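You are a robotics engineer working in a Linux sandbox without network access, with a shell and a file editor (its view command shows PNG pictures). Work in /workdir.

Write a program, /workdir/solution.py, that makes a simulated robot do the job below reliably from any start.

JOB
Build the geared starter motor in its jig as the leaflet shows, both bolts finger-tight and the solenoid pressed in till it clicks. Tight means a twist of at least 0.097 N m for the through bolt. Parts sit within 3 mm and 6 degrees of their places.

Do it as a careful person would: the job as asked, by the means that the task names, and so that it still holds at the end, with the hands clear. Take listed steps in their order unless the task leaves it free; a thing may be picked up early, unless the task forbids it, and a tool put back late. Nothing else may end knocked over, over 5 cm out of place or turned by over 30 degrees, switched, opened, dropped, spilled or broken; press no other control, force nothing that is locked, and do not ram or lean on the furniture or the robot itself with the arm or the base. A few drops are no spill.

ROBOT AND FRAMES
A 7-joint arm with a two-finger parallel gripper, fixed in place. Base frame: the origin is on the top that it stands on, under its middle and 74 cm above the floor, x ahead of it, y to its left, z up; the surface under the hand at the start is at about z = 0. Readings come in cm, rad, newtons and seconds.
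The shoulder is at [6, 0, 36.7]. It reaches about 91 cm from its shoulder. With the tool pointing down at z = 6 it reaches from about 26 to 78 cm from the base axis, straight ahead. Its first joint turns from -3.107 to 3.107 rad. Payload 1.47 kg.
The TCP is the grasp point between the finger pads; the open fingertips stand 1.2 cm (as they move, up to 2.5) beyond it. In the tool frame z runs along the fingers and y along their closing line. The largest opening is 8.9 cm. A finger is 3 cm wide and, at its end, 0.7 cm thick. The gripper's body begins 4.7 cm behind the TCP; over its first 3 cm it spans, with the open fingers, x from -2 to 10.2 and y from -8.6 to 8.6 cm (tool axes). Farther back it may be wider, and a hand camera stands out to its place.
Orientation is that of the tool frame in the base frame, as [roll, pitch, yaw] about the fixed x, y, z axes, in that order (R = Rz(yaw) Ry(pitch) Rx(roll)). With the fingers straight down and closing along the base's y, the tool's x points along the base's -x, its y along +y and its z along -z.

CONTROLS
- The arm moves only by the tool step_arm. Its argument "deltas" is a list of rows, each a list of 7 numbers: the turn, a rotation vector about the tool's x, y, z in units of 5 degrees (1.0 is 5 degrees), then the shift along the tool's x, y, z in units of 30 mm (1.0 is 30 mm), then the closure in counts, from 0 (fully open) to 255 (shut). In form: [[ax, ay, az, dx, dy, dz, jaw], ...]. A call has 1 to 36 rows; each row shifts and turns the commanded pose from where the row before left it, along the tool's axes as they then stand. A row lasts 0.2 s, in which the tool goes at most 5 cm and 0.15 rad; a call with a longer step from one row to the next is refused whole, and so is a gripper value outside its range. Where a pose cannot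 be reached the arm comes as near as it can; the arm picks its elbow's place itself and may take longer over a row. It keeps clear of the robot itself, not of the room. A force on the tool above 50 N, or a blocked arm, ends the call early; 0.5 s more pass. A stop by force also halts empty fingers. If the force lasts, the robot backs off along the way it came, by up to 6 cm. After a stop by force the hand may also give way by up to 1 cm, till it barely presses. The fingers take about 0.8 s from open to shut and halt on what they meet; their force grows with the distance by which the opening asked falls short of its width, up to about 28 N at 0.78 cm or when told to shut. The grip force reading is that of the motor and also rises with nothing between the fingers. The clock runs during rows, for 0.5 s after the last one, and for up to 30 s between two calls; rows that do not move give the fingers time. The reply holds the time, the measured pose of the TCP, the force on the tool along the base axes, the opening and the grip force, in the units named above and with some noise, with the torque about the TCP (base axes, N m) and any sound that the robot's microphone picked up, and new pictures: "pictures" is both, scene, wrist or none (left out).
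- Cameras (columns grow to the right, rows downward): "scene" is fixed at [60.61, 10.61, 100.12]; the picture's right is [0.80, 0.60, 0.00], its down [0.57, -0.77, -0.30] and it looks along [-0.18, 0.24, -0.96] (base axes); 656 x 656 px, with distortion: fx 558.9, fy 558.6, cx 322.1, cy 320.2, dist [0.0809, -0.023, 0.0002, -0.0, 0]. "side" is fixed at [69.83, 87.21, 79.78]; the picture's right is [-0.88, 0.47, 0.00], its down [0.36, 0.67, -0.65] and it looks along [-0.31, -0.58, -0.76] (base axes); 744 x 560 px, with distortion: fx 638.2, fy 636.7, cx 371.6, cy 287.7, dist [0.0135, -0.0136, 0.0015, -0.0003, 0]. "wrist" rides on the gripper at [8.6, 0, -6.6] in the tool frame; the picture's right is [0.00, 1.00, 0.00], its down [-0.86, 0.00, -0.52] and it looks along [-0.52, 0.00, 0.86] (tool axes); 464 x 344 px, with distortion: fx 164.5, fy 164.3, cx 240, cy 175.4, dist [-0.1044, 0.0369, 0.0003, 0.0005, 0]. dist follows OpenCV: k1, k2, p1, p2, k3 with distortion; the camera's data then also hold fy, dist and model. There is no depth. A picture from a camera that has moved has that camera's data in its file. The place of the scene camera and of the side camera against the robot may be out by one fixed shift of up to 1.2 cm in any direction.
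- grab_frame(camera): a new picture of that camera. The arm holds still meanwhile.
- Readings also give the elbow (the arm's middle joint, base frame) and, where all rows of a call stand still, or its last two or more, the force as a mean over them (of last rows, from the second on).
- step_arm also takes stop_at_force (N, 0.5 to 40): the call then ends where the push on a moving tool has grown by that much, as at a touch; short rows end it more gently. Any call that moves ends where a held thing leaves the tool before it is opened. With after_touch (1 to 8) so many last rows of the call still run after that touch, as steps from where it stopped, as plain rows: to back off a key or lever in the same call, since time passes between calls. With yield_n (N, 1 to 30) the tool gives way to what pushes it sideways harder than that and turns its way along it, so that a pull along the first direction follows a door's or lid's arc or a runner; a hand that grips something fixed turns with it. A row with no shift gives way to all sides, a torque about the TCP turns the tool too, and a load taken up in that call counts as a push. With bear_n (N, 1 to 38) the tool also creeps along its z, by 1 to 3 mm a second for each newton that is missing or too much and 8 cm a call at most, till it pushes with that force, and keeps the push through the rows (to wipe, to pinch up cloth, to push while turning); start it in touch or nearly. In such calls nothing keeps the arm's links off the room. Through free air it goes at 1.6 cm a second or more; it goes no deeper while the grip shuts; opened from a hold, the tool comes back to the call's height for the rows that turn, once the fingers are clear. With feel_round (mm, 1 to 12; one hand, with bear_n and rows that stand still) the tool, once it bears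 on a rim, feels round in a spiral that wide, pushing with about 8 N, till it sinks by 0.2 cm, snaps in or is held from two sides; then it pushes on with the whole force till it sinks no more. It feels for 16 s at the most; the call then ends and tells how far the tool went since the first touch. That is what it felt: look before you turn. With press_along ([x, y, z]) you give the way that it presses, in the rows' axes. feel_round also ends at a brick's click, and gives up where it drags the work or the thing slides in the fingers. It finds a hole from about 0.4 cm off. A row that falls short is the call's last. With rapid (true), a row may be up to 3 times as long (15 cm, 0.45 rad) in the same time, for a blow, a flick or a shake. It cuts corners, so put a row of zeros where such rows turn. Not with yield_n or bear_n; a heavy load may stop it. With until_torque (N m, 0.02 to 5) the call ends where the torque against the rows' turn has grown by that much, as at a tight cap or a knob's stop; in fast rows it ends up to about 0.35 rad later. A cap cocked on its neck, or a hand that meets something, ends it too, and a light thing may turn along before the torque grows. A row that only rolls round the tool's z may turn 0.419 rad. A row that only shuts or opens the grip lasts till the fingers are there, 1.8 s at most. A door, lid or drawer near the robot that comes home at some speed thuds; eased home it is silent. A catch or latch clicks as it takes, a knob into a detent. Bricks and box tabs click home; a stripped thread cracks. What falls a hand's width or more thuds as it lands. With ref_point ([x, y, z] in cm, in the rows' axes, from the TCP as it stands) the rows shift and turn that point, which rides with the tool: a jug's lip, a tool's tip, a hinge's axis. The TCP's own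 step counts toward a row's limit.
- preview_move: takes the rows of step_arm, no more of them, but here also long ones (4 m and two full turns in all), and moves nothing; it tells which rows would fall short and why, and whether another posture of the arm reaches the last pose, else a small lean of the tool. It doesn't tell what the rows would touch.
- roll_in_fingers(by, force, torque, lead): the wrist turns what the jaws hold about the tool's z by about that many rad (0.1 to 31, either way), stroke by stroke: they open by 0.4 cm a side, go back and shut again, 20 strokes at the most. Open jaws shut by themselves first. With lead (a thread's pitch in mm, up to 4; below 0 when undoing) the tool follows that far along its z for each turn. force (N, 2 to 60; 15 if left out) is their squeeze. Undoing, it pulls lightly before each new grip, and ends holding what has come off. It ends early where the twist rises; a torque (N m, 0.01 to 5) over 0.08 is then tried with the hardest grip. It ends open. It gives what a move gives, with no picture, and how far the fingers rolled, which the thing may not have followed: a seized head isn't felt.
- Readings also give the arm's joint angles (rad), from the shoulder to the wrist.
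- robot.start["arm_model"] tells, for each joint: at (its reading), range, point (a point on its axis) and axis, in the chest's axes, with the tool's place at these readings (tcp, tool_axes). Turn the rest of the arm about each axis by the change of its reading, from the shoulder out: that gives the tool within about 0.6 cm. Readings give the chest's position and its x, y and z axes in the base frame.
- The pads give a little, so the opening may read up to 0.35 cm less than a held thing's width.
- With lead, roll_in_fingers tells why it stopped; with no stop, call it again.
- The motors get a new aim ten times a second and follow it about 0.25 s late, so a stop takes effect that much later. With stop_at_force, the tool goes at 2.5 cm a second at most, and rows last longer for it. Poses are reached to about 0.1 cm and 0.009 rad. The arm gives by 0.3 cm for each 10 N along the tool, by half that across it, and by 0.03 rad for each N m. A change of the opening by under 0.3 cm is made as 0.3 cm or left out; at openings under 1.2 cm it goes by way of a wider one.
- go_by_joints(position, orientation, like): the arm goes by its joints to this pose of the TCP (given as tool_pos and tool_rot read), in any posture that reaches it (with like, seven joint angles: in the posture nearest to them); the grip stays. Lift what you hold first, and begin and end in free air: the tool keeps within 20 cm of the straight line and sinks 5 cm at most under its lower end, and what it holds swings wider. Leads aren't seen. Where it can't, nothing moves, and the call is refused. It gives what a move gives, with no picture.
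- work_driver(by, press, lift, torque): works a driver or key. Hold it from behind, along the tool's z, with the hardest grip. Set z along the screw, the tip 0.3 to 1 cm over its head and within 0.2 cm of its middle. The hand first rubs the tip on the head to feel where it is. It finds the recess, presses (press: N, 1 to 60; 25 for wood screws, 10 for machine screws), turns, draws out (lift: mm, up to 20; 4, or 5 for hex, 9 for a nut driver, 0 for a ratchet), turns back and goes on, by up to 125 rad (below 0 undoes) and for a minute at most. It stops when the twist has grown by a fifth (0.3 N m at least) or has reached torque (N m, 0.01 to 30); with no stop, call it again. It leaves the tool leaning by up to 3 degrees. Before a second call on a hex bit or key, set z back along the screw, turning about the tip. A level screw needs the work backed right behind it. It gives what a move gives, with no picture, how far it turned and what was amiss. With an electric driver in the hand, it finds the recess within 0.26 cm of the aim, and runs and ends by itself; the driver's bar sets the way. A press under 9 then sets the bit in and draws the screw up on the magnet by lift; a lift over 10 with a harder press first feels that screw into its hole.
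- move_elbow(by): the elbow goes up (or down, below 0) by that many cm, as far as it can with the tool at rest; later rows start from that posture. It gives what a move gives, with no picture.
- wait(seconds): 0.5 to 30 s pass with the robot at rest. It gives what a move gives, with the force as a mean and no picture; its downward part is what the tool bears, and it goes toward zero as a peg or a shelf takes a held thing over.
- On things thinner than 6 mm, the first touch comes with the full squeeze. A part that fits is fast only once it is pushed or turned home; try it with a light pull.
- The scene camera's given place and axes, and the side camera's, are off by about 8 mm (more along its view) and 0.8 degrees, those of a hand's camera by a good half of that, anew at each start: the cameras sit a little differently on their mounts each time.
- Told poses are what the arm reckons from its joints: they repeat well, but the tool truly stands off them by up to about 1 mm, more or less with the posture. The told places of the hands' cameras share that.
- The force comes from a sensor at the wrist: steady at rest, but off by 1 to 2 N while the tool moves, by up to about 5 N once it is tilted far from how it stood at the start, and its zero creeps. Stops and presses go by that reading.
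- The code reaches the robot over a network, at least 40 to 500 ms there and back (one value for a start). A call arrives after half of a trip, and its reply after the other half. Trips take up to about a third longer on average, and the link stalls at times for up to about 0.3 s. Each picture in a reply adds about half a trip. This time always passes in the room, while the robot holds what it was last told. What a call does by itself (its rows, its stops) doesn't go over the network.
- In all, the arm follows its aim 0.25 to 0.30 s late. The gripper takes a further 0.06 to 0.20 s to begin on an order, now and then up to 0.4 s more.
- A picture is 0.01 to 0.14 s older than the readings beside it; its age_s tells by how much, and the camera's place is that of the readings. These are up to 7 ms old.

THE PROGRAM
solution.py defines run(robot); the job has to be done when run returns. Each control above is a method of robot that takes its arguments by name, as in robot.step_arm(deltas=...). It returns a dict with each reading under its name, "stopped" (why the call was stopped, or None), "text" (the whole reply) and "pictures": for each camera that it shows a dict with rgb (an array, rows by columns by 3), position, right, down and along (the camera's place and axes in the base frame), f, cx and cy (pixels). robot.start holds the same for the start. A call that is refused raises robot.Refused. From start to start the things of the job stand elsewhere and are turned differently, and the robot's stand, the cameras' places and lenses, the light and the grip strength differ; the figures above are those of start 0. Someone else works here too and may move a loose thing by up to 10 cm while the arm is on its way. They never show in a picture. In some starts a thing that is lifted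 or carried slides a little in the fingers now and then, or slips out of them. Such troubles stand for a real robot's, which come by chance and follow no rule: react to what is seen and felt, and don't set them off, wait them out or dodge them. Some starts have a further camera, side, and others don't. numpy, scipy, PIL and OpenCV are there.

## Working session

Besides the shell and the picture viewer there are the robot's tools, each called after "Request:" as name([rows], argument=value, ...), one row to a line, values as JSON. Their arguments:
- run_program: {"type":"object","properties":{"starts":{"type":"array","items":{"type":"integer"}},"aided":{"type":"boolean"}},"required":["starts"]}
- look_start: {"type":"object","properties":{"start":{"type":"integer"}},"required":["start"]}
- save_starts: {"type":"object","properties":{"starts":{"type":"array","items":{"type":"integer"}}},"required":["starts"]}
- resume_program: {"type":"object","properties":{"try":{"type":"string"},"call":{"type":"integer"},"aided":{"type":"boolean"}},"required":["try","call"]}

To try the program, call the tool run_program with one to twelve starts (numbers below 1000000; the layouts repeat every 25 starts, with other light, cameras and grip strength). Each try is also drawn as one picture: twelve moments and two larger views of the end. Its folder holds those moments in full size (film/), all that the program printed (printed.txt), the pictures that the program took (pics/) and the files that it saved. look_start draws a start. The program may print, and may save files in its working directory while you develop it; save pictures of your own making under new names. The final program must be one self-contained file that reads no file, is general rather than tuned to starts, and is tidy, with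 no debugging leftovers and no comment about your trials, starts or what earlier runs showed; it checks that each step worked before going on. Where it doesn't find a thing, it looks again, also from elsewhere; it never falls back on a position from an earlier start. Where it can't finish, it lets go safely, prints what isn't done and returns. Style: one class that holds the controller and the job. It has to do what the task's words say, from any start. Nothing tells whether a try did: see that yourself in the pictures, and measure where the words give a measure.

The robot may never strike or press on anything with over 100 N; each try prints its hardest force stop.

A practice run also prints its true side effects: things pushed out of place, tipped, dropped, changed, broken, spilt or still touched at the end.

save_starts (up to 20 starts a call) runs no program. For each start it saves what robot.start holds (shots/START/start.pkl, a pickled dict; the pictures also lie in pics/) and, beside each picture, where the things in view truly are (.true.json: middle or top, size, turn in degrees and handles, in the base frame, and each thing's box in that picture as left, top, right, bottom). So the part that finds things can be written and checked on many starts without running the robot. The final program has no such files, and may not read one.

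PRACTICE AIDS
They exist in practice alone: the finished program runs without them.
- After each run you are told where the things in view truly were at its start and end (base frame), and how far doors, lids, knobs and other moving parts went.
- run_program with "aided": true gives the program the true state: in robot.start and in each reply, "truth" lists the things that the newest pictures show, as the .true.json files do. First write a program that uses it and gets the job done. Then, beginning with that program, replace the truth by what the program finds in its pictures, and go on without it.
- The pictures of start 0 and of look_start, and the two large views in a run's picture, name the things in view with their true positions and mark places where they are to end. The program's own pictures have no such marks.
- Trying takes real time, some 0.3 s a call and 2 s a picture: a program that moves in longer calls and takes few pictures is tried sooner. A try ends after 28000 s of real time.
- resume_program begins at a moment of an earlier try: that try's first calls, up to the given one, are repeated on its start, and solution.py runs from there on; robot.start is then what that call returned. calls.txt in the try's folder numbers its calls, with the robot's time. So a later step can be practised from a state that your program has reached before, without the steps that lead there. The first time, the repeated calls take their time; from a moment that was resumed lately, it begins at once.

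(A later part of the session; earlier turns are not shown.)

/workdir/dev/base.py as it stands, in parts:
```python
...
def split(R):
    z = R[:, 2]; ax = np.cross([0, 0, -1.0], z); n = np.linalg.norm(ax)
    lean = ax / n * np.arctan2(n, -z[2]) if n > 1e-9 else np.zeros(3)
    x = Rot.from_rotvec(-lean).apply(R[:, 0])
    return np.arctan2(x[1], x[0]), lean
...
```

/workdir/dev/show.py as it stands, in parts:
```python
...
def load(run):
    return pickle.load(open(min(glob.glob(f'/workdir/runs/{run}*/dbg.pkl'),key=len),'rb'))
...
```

Request:
run_program(starts=[110,111,112,113,114,115,116,117,118,119,120,121])

```text
start 110: the program ran to its end; ended at 881 s after 293 calls; force stops 0; side effects: none; picture: runs/058_start110/film.png
truly, at the start (base frame, cm): drive shaft middle [34.1, 13.7, 3.5], turned -11.0 degrees; planet gear middle [60.0, -1.7, 0.5], turned -41.0 degrees; planet gear middle [41.5, -16.3, 0.5], turned -5.0 degrees; planet gear middle [57.4, 4.1, 0.5], turned -39.0 degrees; ring gear middle [34.8, -25.0, 1.2], turned -104.0 degrees; gear shield middle [50.1, -10.4, 0.7], turned -133.0 degrees; armature middle [50.0, 22.2, 7.6], turned 45.0 degrees; field casing middle [32.8, -0.7, 4.1], turned 154.0 degrees; brush plate middle [38.9, -7.4, 0.7], turned 46.0 degrees; end cover middle [18.9, -20.5, 1.6], turned -71.0 degrees; through bolt middle [63.4, 22.2, 6.3], turned 45.0 degrees; through bolt middle [58.9, 26.7, 6.3], turned 45.0 degrees; solenoid middle [61.0, 11.1, 7.9], turned 45.0 degrees
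truly, at the end (base frame, cm): drive shaft middle [41.8, 6.4, 4.5], turned 44.0 degrees; planet gear middle [41.4, 5.0, 7.5], turned 19.0 degrees; planet gear middle [40.9, 7.3, 7.5], turned -38.0 degrees; planet gear middle [43.1, 6.7, 7.5], turned -41.0 degrees; ring gear middle [41.8, 6.4, 7.2], turned -13.0 degrees; gear shield middle [41.8, 6.4, 8.8], turned -97.0 degrees; armature middle [41.7, 6.4, 11.9], turned 29.0 degrees; field casing middle [41.8, 6.4, 10.1], turned 168.0 degrees; brush plate middle [41.8, 6.4, 14.9], turned 45.0 degrees; end cover middle [41.7, 6.4, 16.1], turned 45.0 degrees; through bolt middle [38.9, 3.6, 11.3], turned 91.0 degrees; through bolt middle [44.5, 9.2, 11.3], turned 10.0 degrees; solenoid middle [45.7, 2.4, 8.5], turned 44.0 degrees; leaflet middle [32.0, 33.0, 13.3], turned 44.0 degrees
The starter motor is built.

start 111: the program ran to its end; ended at 987 s after 303 calls; force stops 0; side effects: none; picture: runs/058_start111/film.png
truly, at the start (base frame, cm): drive shaft middle [49.9, 20.3, 3.5], turned -122.0 degrees; planet gear middle [62.1, -19.3, 0.5], turned 99.0 degrees; planet gear middle [44.9, -17.1, 0.5], turned -37.0 degrees; planet gear middle [70.9, -37.6, 0.5], turned -63.0 degrees; ring gear middle [69.4, -13.7, 1.2], turned 26.0 degrees; gear shield middle [61.2, -32.1, 0.7], turned -158.0 degrees; armature middle [30.9, 4.0, 7.6], turned 135.0 degrees; field casing middle [58.5, 7.4, 4.1], turned -175.0 degrees; brush plate middle [77.1, -29.1, 0.7], turned 154.0 degrees; end cover middle [73.1, -2.6, 1.6], turned -143.0 degrees; through bolt middle [30.9, 17.5, 6.3], turned 135.0 degrees; through bolt middle [26.4, 12.9, 6.3], turned 135.0 degrees; solenoid middle [41.9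, 15.1, 7.9], turned 135.0 degrees; leaflet middle [26.6, -24.1, 13.3], turned 134.0 degrees
truly, at the end (base frame, cm): drive shaft middle [46.7, -4.2, 4.5], turned -103.0 degrees; planet gear middle [46.3, -3.0, 7.5], turned 69.0 degrees; planet gear middle [48.0, -4.6, 7.5], turned -91.0 degrees; planet gear middle [45.8, -5.2, 7.5], turned -175.0 degrees; ring gear middle [46.8, -4.2, 7.2], turned 131.0 degrees; gear shield middle [46.7, -4.2, 8.8], turned -142.0 degrees; armature middle [46.7, -4.2, 11.9], turned 135.0 degrees; field casing middle [46.8, -4.3, 10.1], turned 170.0 degrees; brush plate middle [46.7, -4.2, 14.8], turned 135.0 degrees; end cover middle [46.6, -4.2, 16.1], turned -45.0 degrees; through bolt middle [49.5, -7.1, 11.3], turned 30.0 degrees; through bolt middle [43.8, -1.4, 11.3], turned -8.0 degrees; solenoid middle [50.6, -0.3, 8.5], turned 135.0 degrees; leaflet middle [26.6, -24.1, 13.3], turned 134.0 degrees
The starter motor is built.

start 112: the program ran to its end; ended at 1023 s after 342 calls; force stops 0; side effects: none; picture: runs/058_start112/film.png
truly, at the start (base frame, cm): drive shaft middle [15.9, -33.5, 3.5], turned 161.0 degrees; planet gear middle [38.6, -44.5, 0.5], turned 138.0 degrees; planet gear middle [20.7, -18.1, 0.5], turned 22.0 degrees; planet gear middle [19.2, -42.0, 0.5], turned 176.0 degrees; ring gear middle [26.9, -51.1, 1.2], turned -61.0 degrees; gear shield middle [40.8, -32.2, 0.7], turned 7.0 degrees; armature middle [19.7, -14.0, 7.6], turned 90.0 degrees; field casing middle [17.8, -52.9, 4.1], turned -96.0 degrees; brush plate middle [45.9, -46.3, 0.7], turned -174.0 degrees; end cover middle [33.2, -69.9, 1.6], turned -171.0 degrees; through bolt middle [29.2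, -4.5, 6.3], turned 90.0 degrees; through bolt middle [22.8, -4.5, 6.3], turned 90.0 degrees; solenoid middle [35.3, -14.0, 7.9], turned 90.0 degrees; leaflet middle [-0.8, -39.3, 13.3], turned 97.0 degrees
truly, at the end (base frame, cm): drive shaft middle [25.0, -31.0, 4.5], turned -150.0 degrees; planet gear middle [25.7, -29.8, 7.5], turned 123.0 degrees; planet gear middle [23.7, -31.0, 7.5], turned -138.0 degrees; planet gear middle [25.7, -32.2, 7.5], turned -170.0 degrees; ring gear middle [25.0, -31.1, 7.2], turned -90.0 degrees; gear shield middle [25.0, -31.1, 8.8], turned -7.0 degrees; armature middle [25.0, -31.0, 11.9], turned 75.0 degrees; field casing middle [25.0, -31.1, 10.1], turned -82.0 degrees; brush plate middle [25.0, -31.1, 14.8], turned 179.0 degrees; end cover middle [25.0, -31.0, 16.1], turned -90.0 degrees; through bolt middle [25.0, -35.0, 11.3], turned -12.0 degrees; through bolt middle [25.0, -27.0, 11.3], turned 35.0 degrees; solenoid middle [30.6, -31.0, 8.5], turned 90.0 degrees; leaflet middle [-0.8, -39.3, 13.3], turned 97.0 degrees
Trying again, as the planet gear 2 is not between the fingers.
The starter motor is built.

start 113: the program ran to its end; ended at 987 s after 297 calls; force stops 0; side effects: none; picture: runs/058_start113/film.png
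truly, at the start (base frame, cm): drive shaft middle [58.8, 34.1, 3.5], turned 175.0 degrees; planet gear middle [47.5, 36.8, 0.5], turned 37.0 degrees; planet gear middle [80.1, 27.1, 0.5], turned -172.0 degrees; planet gear middle [57.6, 42.9, 0.5], turned -80.0 degrees; ring gear middle [82.2, 9.3, 1.2], turned -87.0 degrees; gear shield middle [49.1, 43.4, 0.7], turned 7.0 degrees; armature middle [29.0, 19.7, 7.6], turned -180.0 degrees; field casing middle [68.2, 17.9, 4.1], turned 137.0 degrees; brush plate middle [67.4, 36.4, 0.7], turned -143.0 degrees; end cover middle [79.0, 39.4, 1.6], turned -92.0 degrees; through bolt middle [19.5, 29.2, 6.3], turned -180.0 degrees; through bolt middle [19.5, 22.8, 6.3], turned -180.0 degrees; solenoid middle [29.0, 35.3, 7.9], turned -180.0 degrees
truly, at the end (base frame, cm): drive shaft middle [46.0, 25.1, 4.5], turned -59.0 degrees; planet gear middle [46.0, 23.7, 7.5], turned -128.0 degrees; planet gear middle [47.2, 25.8, 7.5], turned -158.0 degrees; planet gear middle [44.8, 25.7, 7.5], turned -140.0 degrees; ring gear middle [46.0, 25.1, 7.2], turned -57.0 degrees; gear shield middle [46.1, 25.1, 8.8], turned -7.0 degrees; armature middle [46.1, 25.1, 11.9], turned 165.0 degrees; field casing middle [46.1, 25.1, 10.1], turned 152.0 degrees; brush plate middle [46.0, 25.0, 14.8], turned -180.0 degrees; end cover middle [46.0, 25.0, 16.1], turned -1.0 degrees; through bolt middle [50.0, 25.0, 11.3], turned 80.0 degrees; through bolt middle [42.0, 25.0, 11.3], turned 98.0 degrees; solenoid middle [46.0, 30.6, 8.5], turned -179.0 degrees; leaflet middle [39.6, -2.2, 13.3], turned -169.0 degrees
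The starter motor is built.

start 114: the program ran to its end; ended at 1077 s after 351 calls; force stops 1, the hardest at 80 N; side effects: none; picture: runs/058_start114/film.png
truly, at the start (base frame, cm): drive shaft middle [34.5, 20.3, 3.5], turned -91.0 degrees; planet gear middle [56.7, 35.9, 0.5], turned 89.0 degrees; planet gear middle [29.9, 30.9, 0.5], turned -80.0 degrees; planet gear middle [49.5, 53.9, 0.5], turned 27.0 degrees; ring gear middle [75.3, 45.2, 1.2], turned 129.0 degrees; gear shield middle [40.7, 45.3, 0.7], turned -21.0 degrees; armature middle [24.0, 24.7, 7.6], turned -180.0 degrees; field casing middle [53.7, 43.2, 4.1], turned 157.0 degrees; brush plate middle [64.0, 48.0, 0.7], turned 37.0 degrees; end cover middle [75.7, 30.4, 1.6], turned 9.0 degrees; through bolt middle [14.5, 34.2, 6.3], turned -180.0 degrees; through bolt middle [14.5, 27.8, 6.3], turned -180.0 degrees; solenoid middle [24.0, 40.3, 7.9], turned -180.0 degrees; leaflet middle [51.2, 3.3, 13.3], turned 175.0 degrees
truly, at the end (base frame, cm): drive shaft middle [41.0, 30.1, 4.5], turned 60.0 degrees; planet gear middle [41.0, 28.7, 7.5], turned -134.0 degrees; planet gear middle [42.2, 30.7, 7.5], turned -55.0 degrees; planet gear middle [39.9, 30.7, 7.5], turned -33.0 degrees; ring gear middle [41.0, 30.1, 7.2], turned 145.0 degrees; gear shield middle [41.0, 30.1, 8.8], turned -37.0 degrees; armature middle [41.0, 30.1, 11.9], turned 166.0 degrees; field casing middle [41.0, 30.2, 10.1], turned 156.0 degrees; brush plate middle [41.1, 30.1, 14.8], turned -1.0 degrees; end cover middle [41.0, 30.0, 16.1], turned -1.0 degrees; through bolt middle [45.0, 30.0, 11.3], turned 79.0 degrees; through bolt middle [37.0, 30.0, 11.3], turned 97.0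 degrees; solenoid middle [41.0, 35.6, 8.5], turned -180.0 degrees; leaflet middle [51.3, 3.4, 13.3], turned 176.0 degrees
Trying again, as no drive shaft was seen where the hand gets at it.
Trying again, as the arm was stopped on its way.
The starter motor is built.

start 115: the program ran to its end; ended at 955 s after 294 calls; force stops 0; side effects: none; picture: runs/058_start115/film.png
truly, at the start (base frame, cm): drive shaft middle [34.0, 24.2, 3.5], turned -18.0 degrees; planet gear middle [54.8, 0.5, 0.5], turned 0.0 degrees; planet gear middle [49.9, -23.7, 0.5], turned -75.0 degrees; planet gear middle [80.9, -26.0, 0.5], turned 18.0 degrees; ring gear middle [64.4, -2.2, 1.2], turned -83.0 degrees; gear shield middle [52.4, 10.1, 0.7], turned 149.0 degrees; armature middle [27.4, 0.5, 7.6], turned 135.0 degrees; field casing middle [59.0, -19.2, 4.1], turned -79.0 degrees; brush plate middle [68.8, -29.5, 0.7], turned 39.0 degrees; end cover middle [71.0, -17.7, 1.6], turned -43.0 degrees; through bolt middle [27.4, 13.9, 6.3], turned 135.0 degrees; through bolt middle [22.8, 9.4, 6.3], turned 135.0 degrees; solenoid middle [38.4, 11.5, 7.9], turned 135.0 degrees; leaflet middle [27.0, -31.3, 13.3], turned 150.0 degrees
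truly, at the end (base frame, cm): drive shaft middle [43.2, -7.8, 4.5], turned -106.0 degrees; planet gear middle [44.5, -8.2, 7.5], turned -58.0 degrees; planet gear middle [42.9, -6.5, 7.5], turned 139.0 degrees; ring gear middle [43.2, -7.8, 7.2], turned -96.0 degrees; gear shield middle [43.2, -7.8, 8.8], turned 120.0 degrees; armature middle [43.2, -7.8, 11.9], turned 120.0 degrees; field casing middle [43.3, -7.8, 10.1], turned -78.0 degrees; brush plate middle [43.2, -7.8, 14.8], turned 45.0 degrees; end cover middle [43.1, -7.8, 16.1], turned -46.0 degrees; through bolt middle [46.0, -10.6, 11.3], turned 27.0 degrees; through bolt middle [40.3, -5.0, 11.3], turned 51.0 degrees; solenoid middle [47.1, -3.8, 8.5], turned 135.0 degrees; leaflet middle [27.0, -31.3, 13.3], turned 150.0 degrees
The starter motor is built.

start 116: the program ran to its end; ended at 1042 s after 311 calls; force stops 0; side effects: none; picture: runs/058_start116/film.png
truly, at the start (base frame, cm): drive shaft middle [37.9, 15.8, 3.5], turned -153.0 degrees; planet gear middle [34.8, 37.4, 0.5], turned 23.0 degrees; planet gear middle [71.6, 8.8, 0.5], turned 113.0 degrees; planet gear middle [59.5, 44.8, 0.5], turned -8.0 degrees; ring gear middle [50.0, 43.2, 1.2], turned -132.0 degrees; gear shield middle [65.8, 45.9, 0.7], turned -94.0 degrees; armature middle [29.0, 19.7, 7.6], turned -180.0 degrees; field casing middle [60.3, 20.4, 4.1], turned 42.0 degrees; brush plate middle [57.2, 30.1, 0.7], turned 2.0 degrees; end cover middle [77.9, 34.1, 1.6], turned -52.0 degrees; through bolt middle [19.5, 29.2, 6.3], turned -180.0 degrees; through bolt middle [19.5, 22.8, 6.3], turned -180.0 degrees; solenoid middle [29.0, 35.3, 7.9], turned -180.0 degrees; leaflet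 middle [39.6, -2.0, 13.3], turned -175.0 degrees
truly, at the end (base frame, cm): drive shaft middle [46.0, 25.0, 4.5], turned -62.0 degrees; planet gear middle [47.3, 25.7, 7.5], turned 70.0 degrees; planet gear middle [44.9, 25.8, 7.5], turned 94.0 degrees; planet gear middle [46.0, 23.7, 7.5], turned 66.0 degrees; ring gear middle [46.1, 25.1, 7.2], turned -147.0 degrees; gear shield middle [46.1, 25.1, 8.8], turned -78.0 degrees; armature middle [46.1, 25.1, 11.9], turned 166.0 degrees; field casing middle [46.1, 25.1, 10.1], turned 57.0 degrees; brush plate middle [46.0, 25.1, 14.8], turned -1.0 degrees; end cover middle [46.0, 25.0, 16.1], turned -1.0 degrees; through bolt middle [50.0, 25.0, 11.3], turned 70.0 degrees; through bolt middle [42.0, 25.0, 11.3], turned 95.0 degrees; solenoid middle [46.0, 30.6, 8.5], turned -180.0 degrees; leaflet middle [39.6, -2.0, 13.3], turned -175.0 degrees
The starter motor is built.

start 117: the program ran to its end; ended at 948 s after 301 calls; force stops 1, the hardest at 50 N; side effects: none; picture: runs/058_start117/film.png
truly, at the start (base frame, cm): drive shaft middle [45.7, -26.3, 3.5], turned 128.0 degrees; planet gear middle [22.1, -39.6, 0.5], turned -95.0 degrees; planet gear middle [28.2, -40.7, 0.5], turned 65.0 degrees; planet gear middle [43.5, -62.4, 0.5], turned 149.0 degrees; ring gear middle [44.9, -34.7, 1.2], turned 167.0 degrees; gear shield middle [21.8, -64.0, 0.7], turned 112.0 degrees; armature middle [19.7, -14.0, 7.6], turned 90.0 degrees; field casing middle [31.3, -63.2, 4.1], turned 135.0 degrees; brush plate middle [23.6, -50.0, 0.7], turned 111.0 degrees; end cover middle [38.7, -45.9, 1.6], turned 4.0 degrees; through bolt middle [29.2, -4.5, 6.3], turned 90.0 degrees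; through bolt middle [22.8, -4.5, 6.3], turned 90.0 degrees; solenoid middle [35.3, -14.0, 7.9], turned 90.0 degrees
truly, at the end (base frame, cm): drive shaft middle [25.0, -31.0, 4.5], turned -150.0 degrees; planet gear middle [25.7, -29.9, 7.5], turned 41.0 degrees; planet gear middle [25.7, -32.2, 7.5], turned 95.0 degrees; planet gear middle [23.7, -31.1, 7.5], turned -166.0 degrees; ring gear middle [25.0, -31.0, 7.2], turned 108.0 degrees; gear shield middle [25.0, -31.1, 8.8], turned 98.0 degrees; armature middle [25.0, -31.1, 11.9], turned 75.0 degrees; field casing middle [25.0, -31.1, 10.1], turned 150.0 degrees; brush plate middle [25.0, -31.0, 14.8], turned 90.0 degrees; end cover middle [25.0, -31.0, 16.1], turned 89.0 degrees; through bolt middle [25.0, -35.0, 11.3], turned -17.0 degrees; through bolt middle [25.0, -27.0, 11.3], turned 24.0 degrees; solenoid middle [30.6, -31.0, 8.5], turned 87.0 degrees; leaflet middle [-1.2, -34.7, 13.3], turned 75.0 degrees
The starter motor is built.

start 118: the program ran to its end; ended at 980 s after 324 calls; force stops 0; side effects: none; picture: runs/058_start118/film.png
truly, at the start (base frame, cm): drive shaft middle [46.6, 10.0, 3.5], turned -60.0 degrees; planet gear middle [50.8, -21.5, 0.5], turned -142.0 degrees; planet gear middle [36.6, -1.6, 0.5], turned 9.0 degrees; planet gear middle [62.4, 10.7, 0.5], turned -148.0 degrees; ring gear middle [65.1, -0.2, 1.2], turned -144.0 degrees; gear shield middle [75.1, -6.1, 0.7], turned -82.0 degrees; armature middle [30.9, 4.0, 7.6], turned 135.0 degrees; field casing middle [62.2, -25.5, 4.1], turned -134.0 degrees; brush plate middle [75.3, -20.1, 0.7], turned -170.0 degrees; end cover middle [56.1, -14.4, 1.6], turned -148.0 degrees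; through bolt middle [30.9, 17.5, 6.3], turned 135.0 degrees; through bolt middle [26.4, 12.9, 6.3], turned 135.0 degrees; solenoid middle [41.9, 15.1, 7.9], turned 135.0 degrees; leaflet middle [35.0, -25.9, 13.3], turned 139.0 degrees
truly, at the end (base frame, cm): drive shaft middle [46.7, -4.3, 4.5], turned 13.0 degrees; planet gear middle [45.7, -5.1, 7.5], turned -140.0 degrees; planet gear middle [46.4, -3.0, 7.5], turned -8.0 degrees; planet gear middle [48.0, -4.7, 7.5], turned -179.0 degrees; ring gear middle [46.7, -4.3, 7.2], turned -158.0 degrees; gear shield middle [46.7, -4.3, 8.8], turned -14.0 degrees; armature middle [46.7, -4.3, 11.9], turned 135.0 degrees; field casing middle [46.7, -4.2, 10.1], turned -117.0 degrees; brush plate middle [46.7, -4.3, 14.9], turned 135.0 degrees; end cover middle [46.6, -4.2, 16.1], turned -46.0 degrees; through bolt middle [49.5, -7.1, 11.3], turned 33.0 degrees; through bolt middle [43.8, -1.4, 11.3], turned 9.0 degrees; solenoid middle [50.6, -0.3, 8.5], turned 135.0 degrees; leaflet middle [35.0, -25.9, 13.3], turned 139.0 degrees
Trying again, as the gear shield has slipped.
The starter motor is built.

start 119: the program ran to its end; ended at 1204 s after 379 calls; force stops 0; side effects: none; picture: runs/058_start119/film.png
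truly, at the start (base frame, cm): drive shaft middle [24.2, 19.5, 3.5], turned 152.0 degrees; planet gear middle [52.3, 8.4, 0.5], turned -114.0 degrees; planet gear middle [57.4, 4.4, 0.5], turned 142.0 degrees; planet gear middle [49.1, -17.0, 0.5], turned 121.0 degrees; ring gear middle [73.2, -10.9, 1.2], turned 25.0 degrees; gear shield middle [56.3, -26.4, 0.7], turned -61.0 degrees; armature middle [30.9, 4.0, 7.6], turned 135.0 degrees; field casing middle [60.2, -8.3, 4.1], turned -19.0 degrees; brush plate middle [80.7, -18.7, 0.7], turned -161.0 degrees; end cover middle [70.9, -25.2, 1.6], turned -131.0 degrees; through bolt middle [30.9, 17.5, 6.3], turned 135.0 degrees; through bolt middle [26.4, 12.9, 6.3], turned 135.0 degrees; solenoid middle [41.9, 15.1, 7.9], turned 135.0 degrees; leaflet middle [32.2, -29.5, 13.3], turned 136.0 degrees
truly, at the end (base frame, cm): armature middle [46.7, -4.2, 11.9], turned 121.0 degrees; field casing middle [46.8, -4.2, 10.1], turned -18.0 degrees; brush plate middle [46.7, -4.2, 14.8], turned -135.0 degrees; end cover middle [46.7, -4.2, 16.1], turned -46.0 degrees; through bolt middle [49.5, -7.1, 11.3], turned 30.0 degrees; through bolt middle [43.8, -1.4, 11.3], turned -8.0 degrees; solenoid middle [50.6, -0.3, 8.5], turned 134.0 degrees; leaflet middle [32.2, -29.5, 13.3], turned 136.0 degrees
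Trying again, as the brush plate is not between the fingers.
Trying again, as the solenoid does not sit in its place.
Trying again, as the solenoid has slipped.
The starter motor is built.

start 120: the program ran to its end; ended at 987 s after 298 calls; force stops 0; side effects: none; picture: runs/058_start120/film.png
truly, at the start (base frame, cm): drive shaft middle [41.4, -18.2, 3.5], turned -38.0 degrees; planet gear middle [34.4, -9.1, 0.5], turned 155.0 degrees; planet gear middle [74.4, -16.7, 0.5], turned -92.0 degrees; planet gear middle [73.6, -7.2, 0.5], turned -87.0 degrees; ring gear middle [60.2, -20.1, 1.2], turned 3.0 degrees; gear shield middle [68.4, -13.8, 0.7], turned 16.0 degrees; armature middle [30.9, -3.0, 7.6], turned 135.0 degrees; field casing middle [72.2, -37.3, 4.1], turned -26.0 degrees; brush plate middle [59.4, 4.6, 0.7], turned -45.0 degrees; end cover middle [78.5, -26.4, 1.6], turned 156.0 degrees; through bolt middle [30.9, 10.4, 6.3], turned 135.0 degrees; through bolt middle [26.4, 5.9, 6.3], turned 135.0 degrees; solenoid middle [41.9, 8.0, 7.9], turned 135.0 degrees
truly, at the end (base frame, cm): drive shaft middle [46.7, -11.3, 4.5], turned 16.0 degrees; planet gear middle [48.0, -11.6, 7.5], turned -9.0 degrees; planet gear middle [45.8, -12.3, 7.5], turned -122.0 degrees; planet gear middle [46.4, -10.0, 7.5], turned -162.0 degrees; ring gear middle [46.7, -11.3, 7.2], turned 32.0 degrees; gear shield middle [46.6, -11.3, 8.8], turned 13.0 degrees; armature middle [46.6, -11.3, 11.9], turned 120.0 degrees; field casing middle [46.6, -11.3, 10.1], turned -11.0 degrees; brush plate middle [46.7, -11.3, 14.8], turned -135.0 degrees; end cover middle [46.6, -11.3, 16.1], turned 135.0 degrees; through bolt middle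 [49.5, -14.2, 11.3], turned 27.0 degrees; through bolt middle [43.8, -8.5, 11.3], turned 51.0 degrees; solenoid middle [50.6, -7.4, 8.5], turned 135.0 degrees; leaflet middle [28.2, -29.0, 13.3], turned 136.0 degrees
The starter motor is built.

start 121: the program ran to its end; ended at 1285 s after 398 calls; force stops 0; side effects: none; picture: runs/058_start121/film.png
truly, at the start (base frame, cm): drive shaft middle [31.0, 46.7, 3.5], turned 90.0 degrees; planet gear middle [34.9, 28.3, 0.5], turned -140.0 degrees; planet gear middle [41.0, 47.1, 0.5], turned -148.0 degrees; planet gear middle [52.8, 37.6, 0.5], turned -154.0 degrees; ring gear middle [60.6, 33.9, 1.2], turned -149.0 degrees; gear shield middle [75.6, 5.0, 0.7], turned 147.0 degrees; armature middle [29.0, 19.7, 7.6], turned -180.0 degrees; field casing middle [59.1, 18.6, 4.1], turned -33.0 degrees; brush plate middle [40.0, 39.3, 0.7], turned 158.0 degrees; end cover middle [79.8, 27.1, 1.6], turned 155.0 degrees; through bolt middle [19.5, 29.2, 6.3], turned -180.0 degrees; through bolt middle [19.5, 22.8, 6.3], turned -180.0 degrees; solenoid middle [29.0, 35.3, 7.9], turned -180.0 degrees; leaflet middle [47.1, 1.7, 13.3], turned 178.0 degrees
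truly, at the end (base frame, cm): drive shaft middle [46.0, 25.0, 4.5], turned -179.0 degrees; planet gear middle [47.2, 25.8, 7.5], turned -111.0 degrees; planet gear middle [44.9, 25.7, 7.5], turned 154.0 degrees; planet gear middle [46.1, 23.7, 7.5], turned 25.0 degrees; ring gear middle [46.0, 25.1, 7.2], turned -164.0 degrees; gear shield middle [46.0, 25.0, 8.8], turned 147.0 degrees; armature middle [46.0, 25.0, 11.9], turned 151.0 degrees; field casing middle [46.0, 25.1, 10.1], turned -18.0 degrees; brush plate middle [46.0, 25.0, 14.8], turned 180.0 degrees; end cover middle [46.0, 25.0, 16.1], turned 180.0 degrees; through bolt middle [50.0, 25.0, 11.3], turned 78.0 degrees; through bolt middle [42.0, 25.0, 11.3], turned 97.0 degrees; solenoid middle [46.0, 30.6, 8.5], turned 180.0 degrees; leaflet middle [47.1, 1.7, 13.3], turned 178.0 degrees
Trying again, as no drive shaft was seen where the hand gets at it.
Trying again, as the drive shaft does not sit in its place.
The starter motor is built.
```

```bash
cd /workdir; python3 - <<'E'
import json,glob
for s,hi in ((114,130),(121,130)):
    out=[]
    for f in sorted(glob.glob(f'/workdir/runs/058_start{s}/pics/*.json')):
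        n=f.split('/')[-1]
        if 'true' in n or int(n[:3])>hi: continue
        d=json.load(open(f)); out.append(n[:6]+(str([round(x) for x in d['position']]).replace(' ','') if 'wrist' in n else ''))
    print(s,' '.join(out))
E
head -90 runs/058_start114/calls.txt | awk '{printf "%s:%s%s ", $1,$2,($4=="step_arm"?"":substr($4,1,4))}'; ls runs/058_start114/film
```

```text
114 000_sc 000_si 000_wr[37,7,35] 002_sc 007_sc 008_si 009_sc 012_wr[36,34,29] 014_wr[39,33,20] 017_wr[43,40,20] 019_wr[44,34,29] 022_wr[46,32,20] 026_wr[43,23,20] 028_wr[42,29,29] 031_wr[41,26,19] 036_wr[30,26,21] 040_wr[41,26,20] 044_wr[39,14,21] 052_sc 053_si 057_wr[27,23,21] 061_wr[37,21,21] 064_wr[35,11,21] 068_wr[37,13,20] 072_wr[36,12,14] 074_wr[36,12,14] 076_wr[37,13,20] 087_wr[-5,29,19] 090_wr[1,43,19] 092_wr[10,31,19] 096_wr[3,47,13] 099_wr[2,47,5] 102_wr[2,47,5] 107_wr[42,30,25] 115_wr[48,36,20] 117_wr[38,31,20] 120_wr[38,31,10] 123_wr[38,31,10] 126_wr[49,35,20]
121 000_sc 000_si 000_wr[33,16,43] 002_sc 007_sc 008_si 009_sc 012_wr[40,30,29] 014_wr[42,29,20] 017_wr[48,36,20] 019_wr[48,29,29] 022_wr[49,27,20] 026_wr[46,19,20] 028_wr[46,25,29] 031_wr[40,45,19] 035_wr[36,39,20] 038_wr[35,54,20] 041_wr[22,46,20] 045_sc 046_si 050_wr[29,38,18] 053_wr[26,53,18] 055_wr[15,43,18] 063_wr[22,45,22] 067_wr[22,45,14] 069_wr[22,45,14] 071_wr[22,45,20] 083_wr[-2,31,19] 086_wr[6,44,19] 088_wr[13,31,19] 092_wr[2,36,21] 095_wr[2,36,12] 097_wr[2,36,12] 102_wr[43,36,11] 111_wr[53,30,20] 115_wr[46,16,23] 117_wr[53,30,23] 119_wr[38,29,23] 122_wr[51,32,19] 125_wr[51,32,15] 127_wr[51,32,15]
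1:3.0 2:3.0grab 3:6.8 4:8.2go_b 5:10.3 6:10.4grab 7:10.7grab 8:11.0grab 9:21.5 10:22.3 11:24.1 12:24.9 13:28.4 14:29.1 15:31.6 16:32.4 17:34.8 18:35.6 19:39.1 20:40.5move 21:41.2 22:43.7 23:44.4 24:49.9 25:50.7 26:54.2 27:56.9 28:59.5 29:60.2 30:63.3 31:65.9 32:66.7 33:69.6 34:72.2 35:73.0 36:104.8 37:110.0 38:110.9 39:115.0 40:116.2move 41:116.3grab 42:118.3grab 43:122.6 44:125.2 45:125.9 46:128.8 47:131.4 48:132.2 49:135.1 50:137.7 51:138.5 52:156.2 53:157.0 54:161.7 55:164.7 56:165.5 57:166.9 58:167.7 59:169.6 60:170.3 61:175.8 62:180.4 63:183.6 64:186.0 65:187.2 66:189.4 67:190.6 68:192.8 69:193.6 70:198.1 71:198.9 72:203.3 73:204.1 74:220.2 75:222.8 76:223.6 77:225.6 78:229.8 79:230.6 80:232.0 81:232.8 82:234.6 83:240.2 84:245.0 85:245.8 86:247.1 87:251.8 88:253.0 89:255.2 90:257.0 00_0s.png
01_11s.png
02_57s.png
03_111s.png
04_138s.png
05_220s.png
06_275s.png
07_384s.png
08_478s.png
09_599s.png
10_981s.png
11_1077s.png
```

View /workdir/runs/058_start114/film.png

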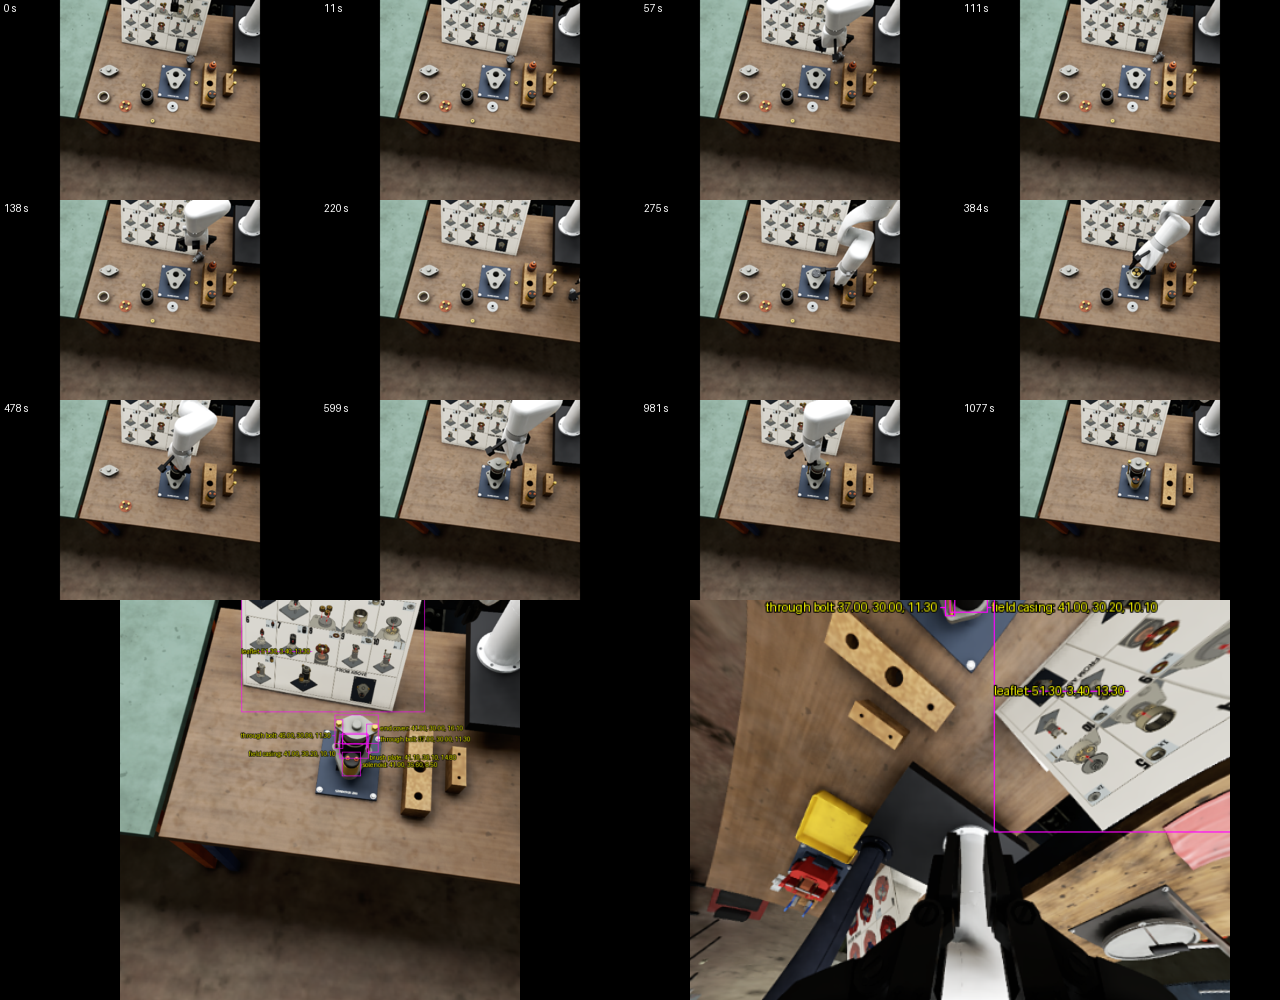

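```bash
cd /workdir && python3 - <<'E'
import cv2,numpy as np
P='/workdir/runs/058_start114/pics/'
names=['028','031','036','040','044','057','087','096','107']
ims=[cv2.putText(cv2.imread(P+n+'_wrist.png'),n,(5,20),0,.6,(0,255,255),2) for n in names]
cv2.imwrite('dev/a.png',np.vstack([np.hstack(ims[i:i+3]) for i in (0,3,6)]))
E
sed -n 773,972p src/2_job.py
```

```text
    def seat_of(self, part):
        """Where the part belongs, in the jig's frame."""
        number = int(part.name[-1]) - 1 if part.name[-1].isdigit() else 0
        x = y = 0.0
        if part.model is PLANET:
            outward = heading(self.outward)
            x, y, _ = PINS[np.argsort(-PINS @ outward)[number]]
        elif part.model is BOLT:
            x = BOLT_SPAN * (1 - 2 * number)
        elif part.model is SOLENOID:
            y = SOCKET_Y
        return shift(x, y, part.seat)

    def plan_place(self, part, grip, in_hand, things):
        """The part's seat in the jig's frame, turned so that the hand has the most room."""
        seat, hand, count = self.seat_of(part), hand_model(max(grip.width, 1.2) + 0.8), part.folds or 24
        for short in np.arange(0, 0.1 + part.fallen.slides * (not grip.usual), 0.5):
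            best = Fit(None, -np.inf)
            for angle in np.arange(count) * 2 * np.pi / count:
                tool = self.jig @ seat @ turn(z=angle) @ inverse(in_hand)
                if reachable(raised(tool, short)) and reachable(raised(tool, part.lead + 2)):
                    room = room_for(hand, raised(tool, short + 0.25), things, 1.0)
                    score = room + 2 * min(room, 0.3) - 0.15 * roll_cost(tool)
                    if room > (0.1 if grip.usual else 0.5) and score > best.score:
                        best = Fit(seat @ turn(z=angle), score)
            if best.pose is not None:
                return Goal(best.pose, short)
        return None

    def merit_of(self, spot, things):
        """A place on the bench is good with room round it, in easy reach and away from the edge."""
        room = clearance(spot + np.outer((0.5, 6.0), UP), things, 10.5)
        edge = apply(inverse(self.jig), spot)[1] - BENCH[0][1]
        return room + min(12 - abs(radius_of(spot) - 47), 0) / 2 + min(edge, 20) / 4

    def free_spots(self, things, near):
        """Good places on the bench, not far from a pose."""
        grid = [(x, y, 0) for x in range(-32, 41, 4) for y in range(-18, 7, 4)]
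        return sorted(apply(self.jig, grid) * (1, 1, 0),
                      key=lambda spot: apart(shift(*spot), near) / 10 - self.merit_of(spot, things))[:8]

    @staticmethod
    def plan_rest(part, grip, in_hand, things, spots, tilt):
        """Where to put a part on the bench so that it comes to rest with the given tilt."""
        def miss(lean):
            return abs(lie_of(part, pointing_down((0, 0, 0), 0, lean) @ in_hand) - tilt)

        hand, slack = hand_model(grip.width), 0.3 if tilt else part.fallen.rights
        leans = wrap(np.arctan2(in_hand[0, 2], -in_hand[2, 2]) + np.arange(128) * np.pi / 64)
        for off, lean in sorted((miss(lean) + abs(lean) / 50, lean) for lean in leans[abs(leans) < 1.15]):
            tool, short = pointing_down((0, 0, 0), 0, lean), 1.5 * (off > 0.9)
            height = -apply(tool @ in_hand, part.model.points)[:, 2].min()
            if off > slack or room_over_bench(hand, raised(tool, height + short)) < 0.1:
                continue
            for spot, yaw in itertools.product(spots, (1.4, -1.4, 0.7, -0.7, 0.0)):
                tool = pointing_down(spot + height * UP, azimuth(spot) + yaw, lean)
                if (reachable(tool) and reachable(raised(tool, 12))
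                        and room_for(hand, raised(tool, short + 1), things, 1.5) > 1
                        and clearance(apply(tool @ in_hand, part.model.points), things) > 1.5):
                    return Goal(tool @ in_hand, short)
        return None

    def plan_grasp(self, part, seen):
        """The best grip on a loose part, and whether it takes the part straight into the jig.
        If none does, it is one for standing the part on the bench, or else for laying it there."""
        things = self.things(seen)
        spots, yaw_now = self.free_spots(things, seen.pose), polar(self.tool)[3]

        def room_along(way, hand, tool):
            room = np.inf
            for distance in (0, 1.5, 3, 6, 9):
                pose = shift(*distance * way) @ tool
                room = min(room, room_for(hand, pose, things, 1.5) if reachable(raised(pose, 4)) else 0)
                if room < 0.1:
                    break
            return room

        @lru_cache(None)
        def merit(number):
            grip = grips[number]
            tool, closed = seen.pose @ grip.tool, hand_model(grip.width + 0.3)
            room = room_over_bench(hand_model(grip.width), tool)
            near = things if grip.usual else things + [Thing(*seen[:2])]
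            if room < 0.1 or not reachable(tool) or room_round([Thing(closed, tool)], near, 0.1) < 0.03:
                return -np.inf
            rooms = ((room_along(way, hand_model(grip.opening), tool), way) for way in ways_out(tool))
            on_way, way = next((option for option in rooms if option[0] >= 0.1), (-np.inf, UP))
            grips[number], room = grip._replace(way=way), min(room, on_way)
            eye = apply(tool, CAMERA)
            sight = apply(seen.pose, grip.pivot * UP) - eye
            hidden = cast(things, eye, unit(sight[None]), 0.7)[0][0] < np.linalg.norm(sight) - 1.5
            return (room + 4 * min(room, 0.5) - grip.cost - roll_cost(tool) - 0.8 * hidden
                    - 0.1 * abs(polar(tool)[3] - yaw_now) - self.tried_before(tool))

        def best_grip(serves):
            best, most = None, -np.inf
            for number in np.argsort([grip.cost for grip in grips]):
                if 3.5 - grips[number].cost > most and merit(number) > most and serves(grips[number]):
                    best, most = grips[number], merit(number)
            return best

        def goes_in(grip):
            return ((grip.usual or not part.fallen.rights and grip.tool[2, 2] < -0.4)
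                    and self.plan_place(part, grip, inverse(grip.tool), things))

        def rests(tilt):
            return lambda grip: self.plan_rest(part, grip, inverse(grip.tool), things, spots, tilt)

        grips = list(usual_grips(part)) if tilt_of(seen.pose) < 0.6 else []
        chosen = best_grip(goes_in)
        if chosen is None:
            pads = PADS + NIPS if part.model is PLANET and lie_of(part, seen.pose) < 0.1 else PADS
            grips += other_grips(part, seen.pose, part.fallen.waist, part.fallen.ends, pads)
            chosen = best_grip(goes_in)
        if chosen is not None:
            return chosen, True
        chosen = part.fallen.rights and best_grip(rests(0.0)) or best_grip(rests(part.fallen.tilt))
        if chosen is None:
            raise Trouble(f'the hand cannot get at the {part.name}')
        return chosen, False

    def choose(self, part):
        """The likeliest of the loose parts of that kind that the hand can take, and its plan."""
        options = [seen for seen in self.loose if seen.model is part.model]
        options.sort(key=lambda seen: apart(seen.pose, self.tool) / 10 * (seen.score > 1) - 4 * seen.score)
        for seen in options:
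            with suppress(Trouble):
                return seen, *self.plan_grasp(part, seen)
        if options and options[0].score == INSPECTED:
            self.nudge(part, options.pop(0))
        for seen in options:
            self.doubt(seen)
        raise Trouble(f'no {part.name} was seen where the hand gets at it')

    def plan_nudge(self, part, seen):
        """How to get a part to more room: by drawing it there with any pinch, or else by a push."""
        things = self.things(seen)

        def gain(move):
            moved = [Thing(part.model, shift(*share * move + 0.1 * UP) @ seen.pose)
                     for share in (0.3, 0.6, 1)]
            blocked = min(room_round([thing], things, 0.1) for thing in moved) < -0.2
            return -np.inf if blocked else self.merit_of(middle_of(moved[-1]) * (1, 1, 0), things)

        def gap(opening, tool):
            return room_round([Thing(hand_model(opening), tool)], [seen[:2]], 0.5)

        def along(tool, move):
            return (shift(*share * move) @ tool for share in (0, 0.12, 0.25, 0.45, 0.7, 1))

        def free(opening, tool, move):
            return all(reachable(pose) and room_for(hand_model(opening), pose, things, 0.2) > 0.1
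                       for pose in along(tool, move))

        def ways_in(opening, tool):
            return [way for way in 12 * np.array(ways_out(tool)) if free(opening, tool, way)
                    and all(gap(opening, pose) > 0.1 for pose in along(tool, way))]

        def pinches():
            for waist in waists_of(part.model):
                grips = sorted(other_grips(part, seen.pose, waist, None, PADS + NIPS),
                               key=lambda grip: grip.cost)
                starts = ((grip.opening, seen.pose @ grip.tool) for grip in grips
                          if room_over_bench(hand_model(grip.width), seen.pose @ grip.tool) > 0.1)
                yield from itertools.islice((start for start in starts if ways_in(*start)), 8)

        def pushes(way):
            target = apply(seen.pose, (part.fallen.ends or part.fallen.waist)[0] * UP)
            for tool in sweeping_poses(target, self.floor_at(target), way):
                if gap(0.0, tool) < -0.2 and free(0.0, tool, way):
                    backs = (shift(*-back * way) @ tool for back in np.arange(1, 12, 0.5))
                    yield 0.0, next((pose for pose in backs if gap(0.0, pose) > 0.3), tool)

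        moves = sorted((move for move in NUDGES if gain(move) > gain(0 * UP) - 0.3), key=gain, reverse=True)
        options = itertools.chain(itertools.product(moves, pinches()),
                                  ((move, start) for move in moves for start in pushes(unit(move))))
        for move, (opening, tool) in options:
            if not self.tried_before(tool) and free(opening, tool, move):
                for way in ways_in(opening, tool):
                    if free(opening, shift(*move) @ tool, way):
                        return Nudge(opening, tool, move, way)
        return None

    def nudge(self, part, seen):
        """Slides a part that the hand cannot take up along the bench."""
        plan = self.plan_nudge(part, seen)
        self.doubt(seen)
        if plan is None:
            return
        self.tried_grasps.append(plan.tool)
        self.grip(plan.opening)
        self.travel(shift(*plan.way) @ plan.tool)
        self.follow([plan.tool], 2.5, stop_at_force=4)
        if self.tool[2, 3] < plan.tool[2, 3] + 0.3:
            self.grip(0.0)
            start = raised(self.aim, 0.1)
            self.follow([start, shift(*plan.move) @ start], 1.5, stop_at_force=10)
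            self.grip(plan.opening)
            self.hint_at(part.model, shift(*(self.tool - plan.tool)[:2, 3]) @ seen.pose)
        self.follow([shift(*plan.way) @ self.aim], 8.0)
```

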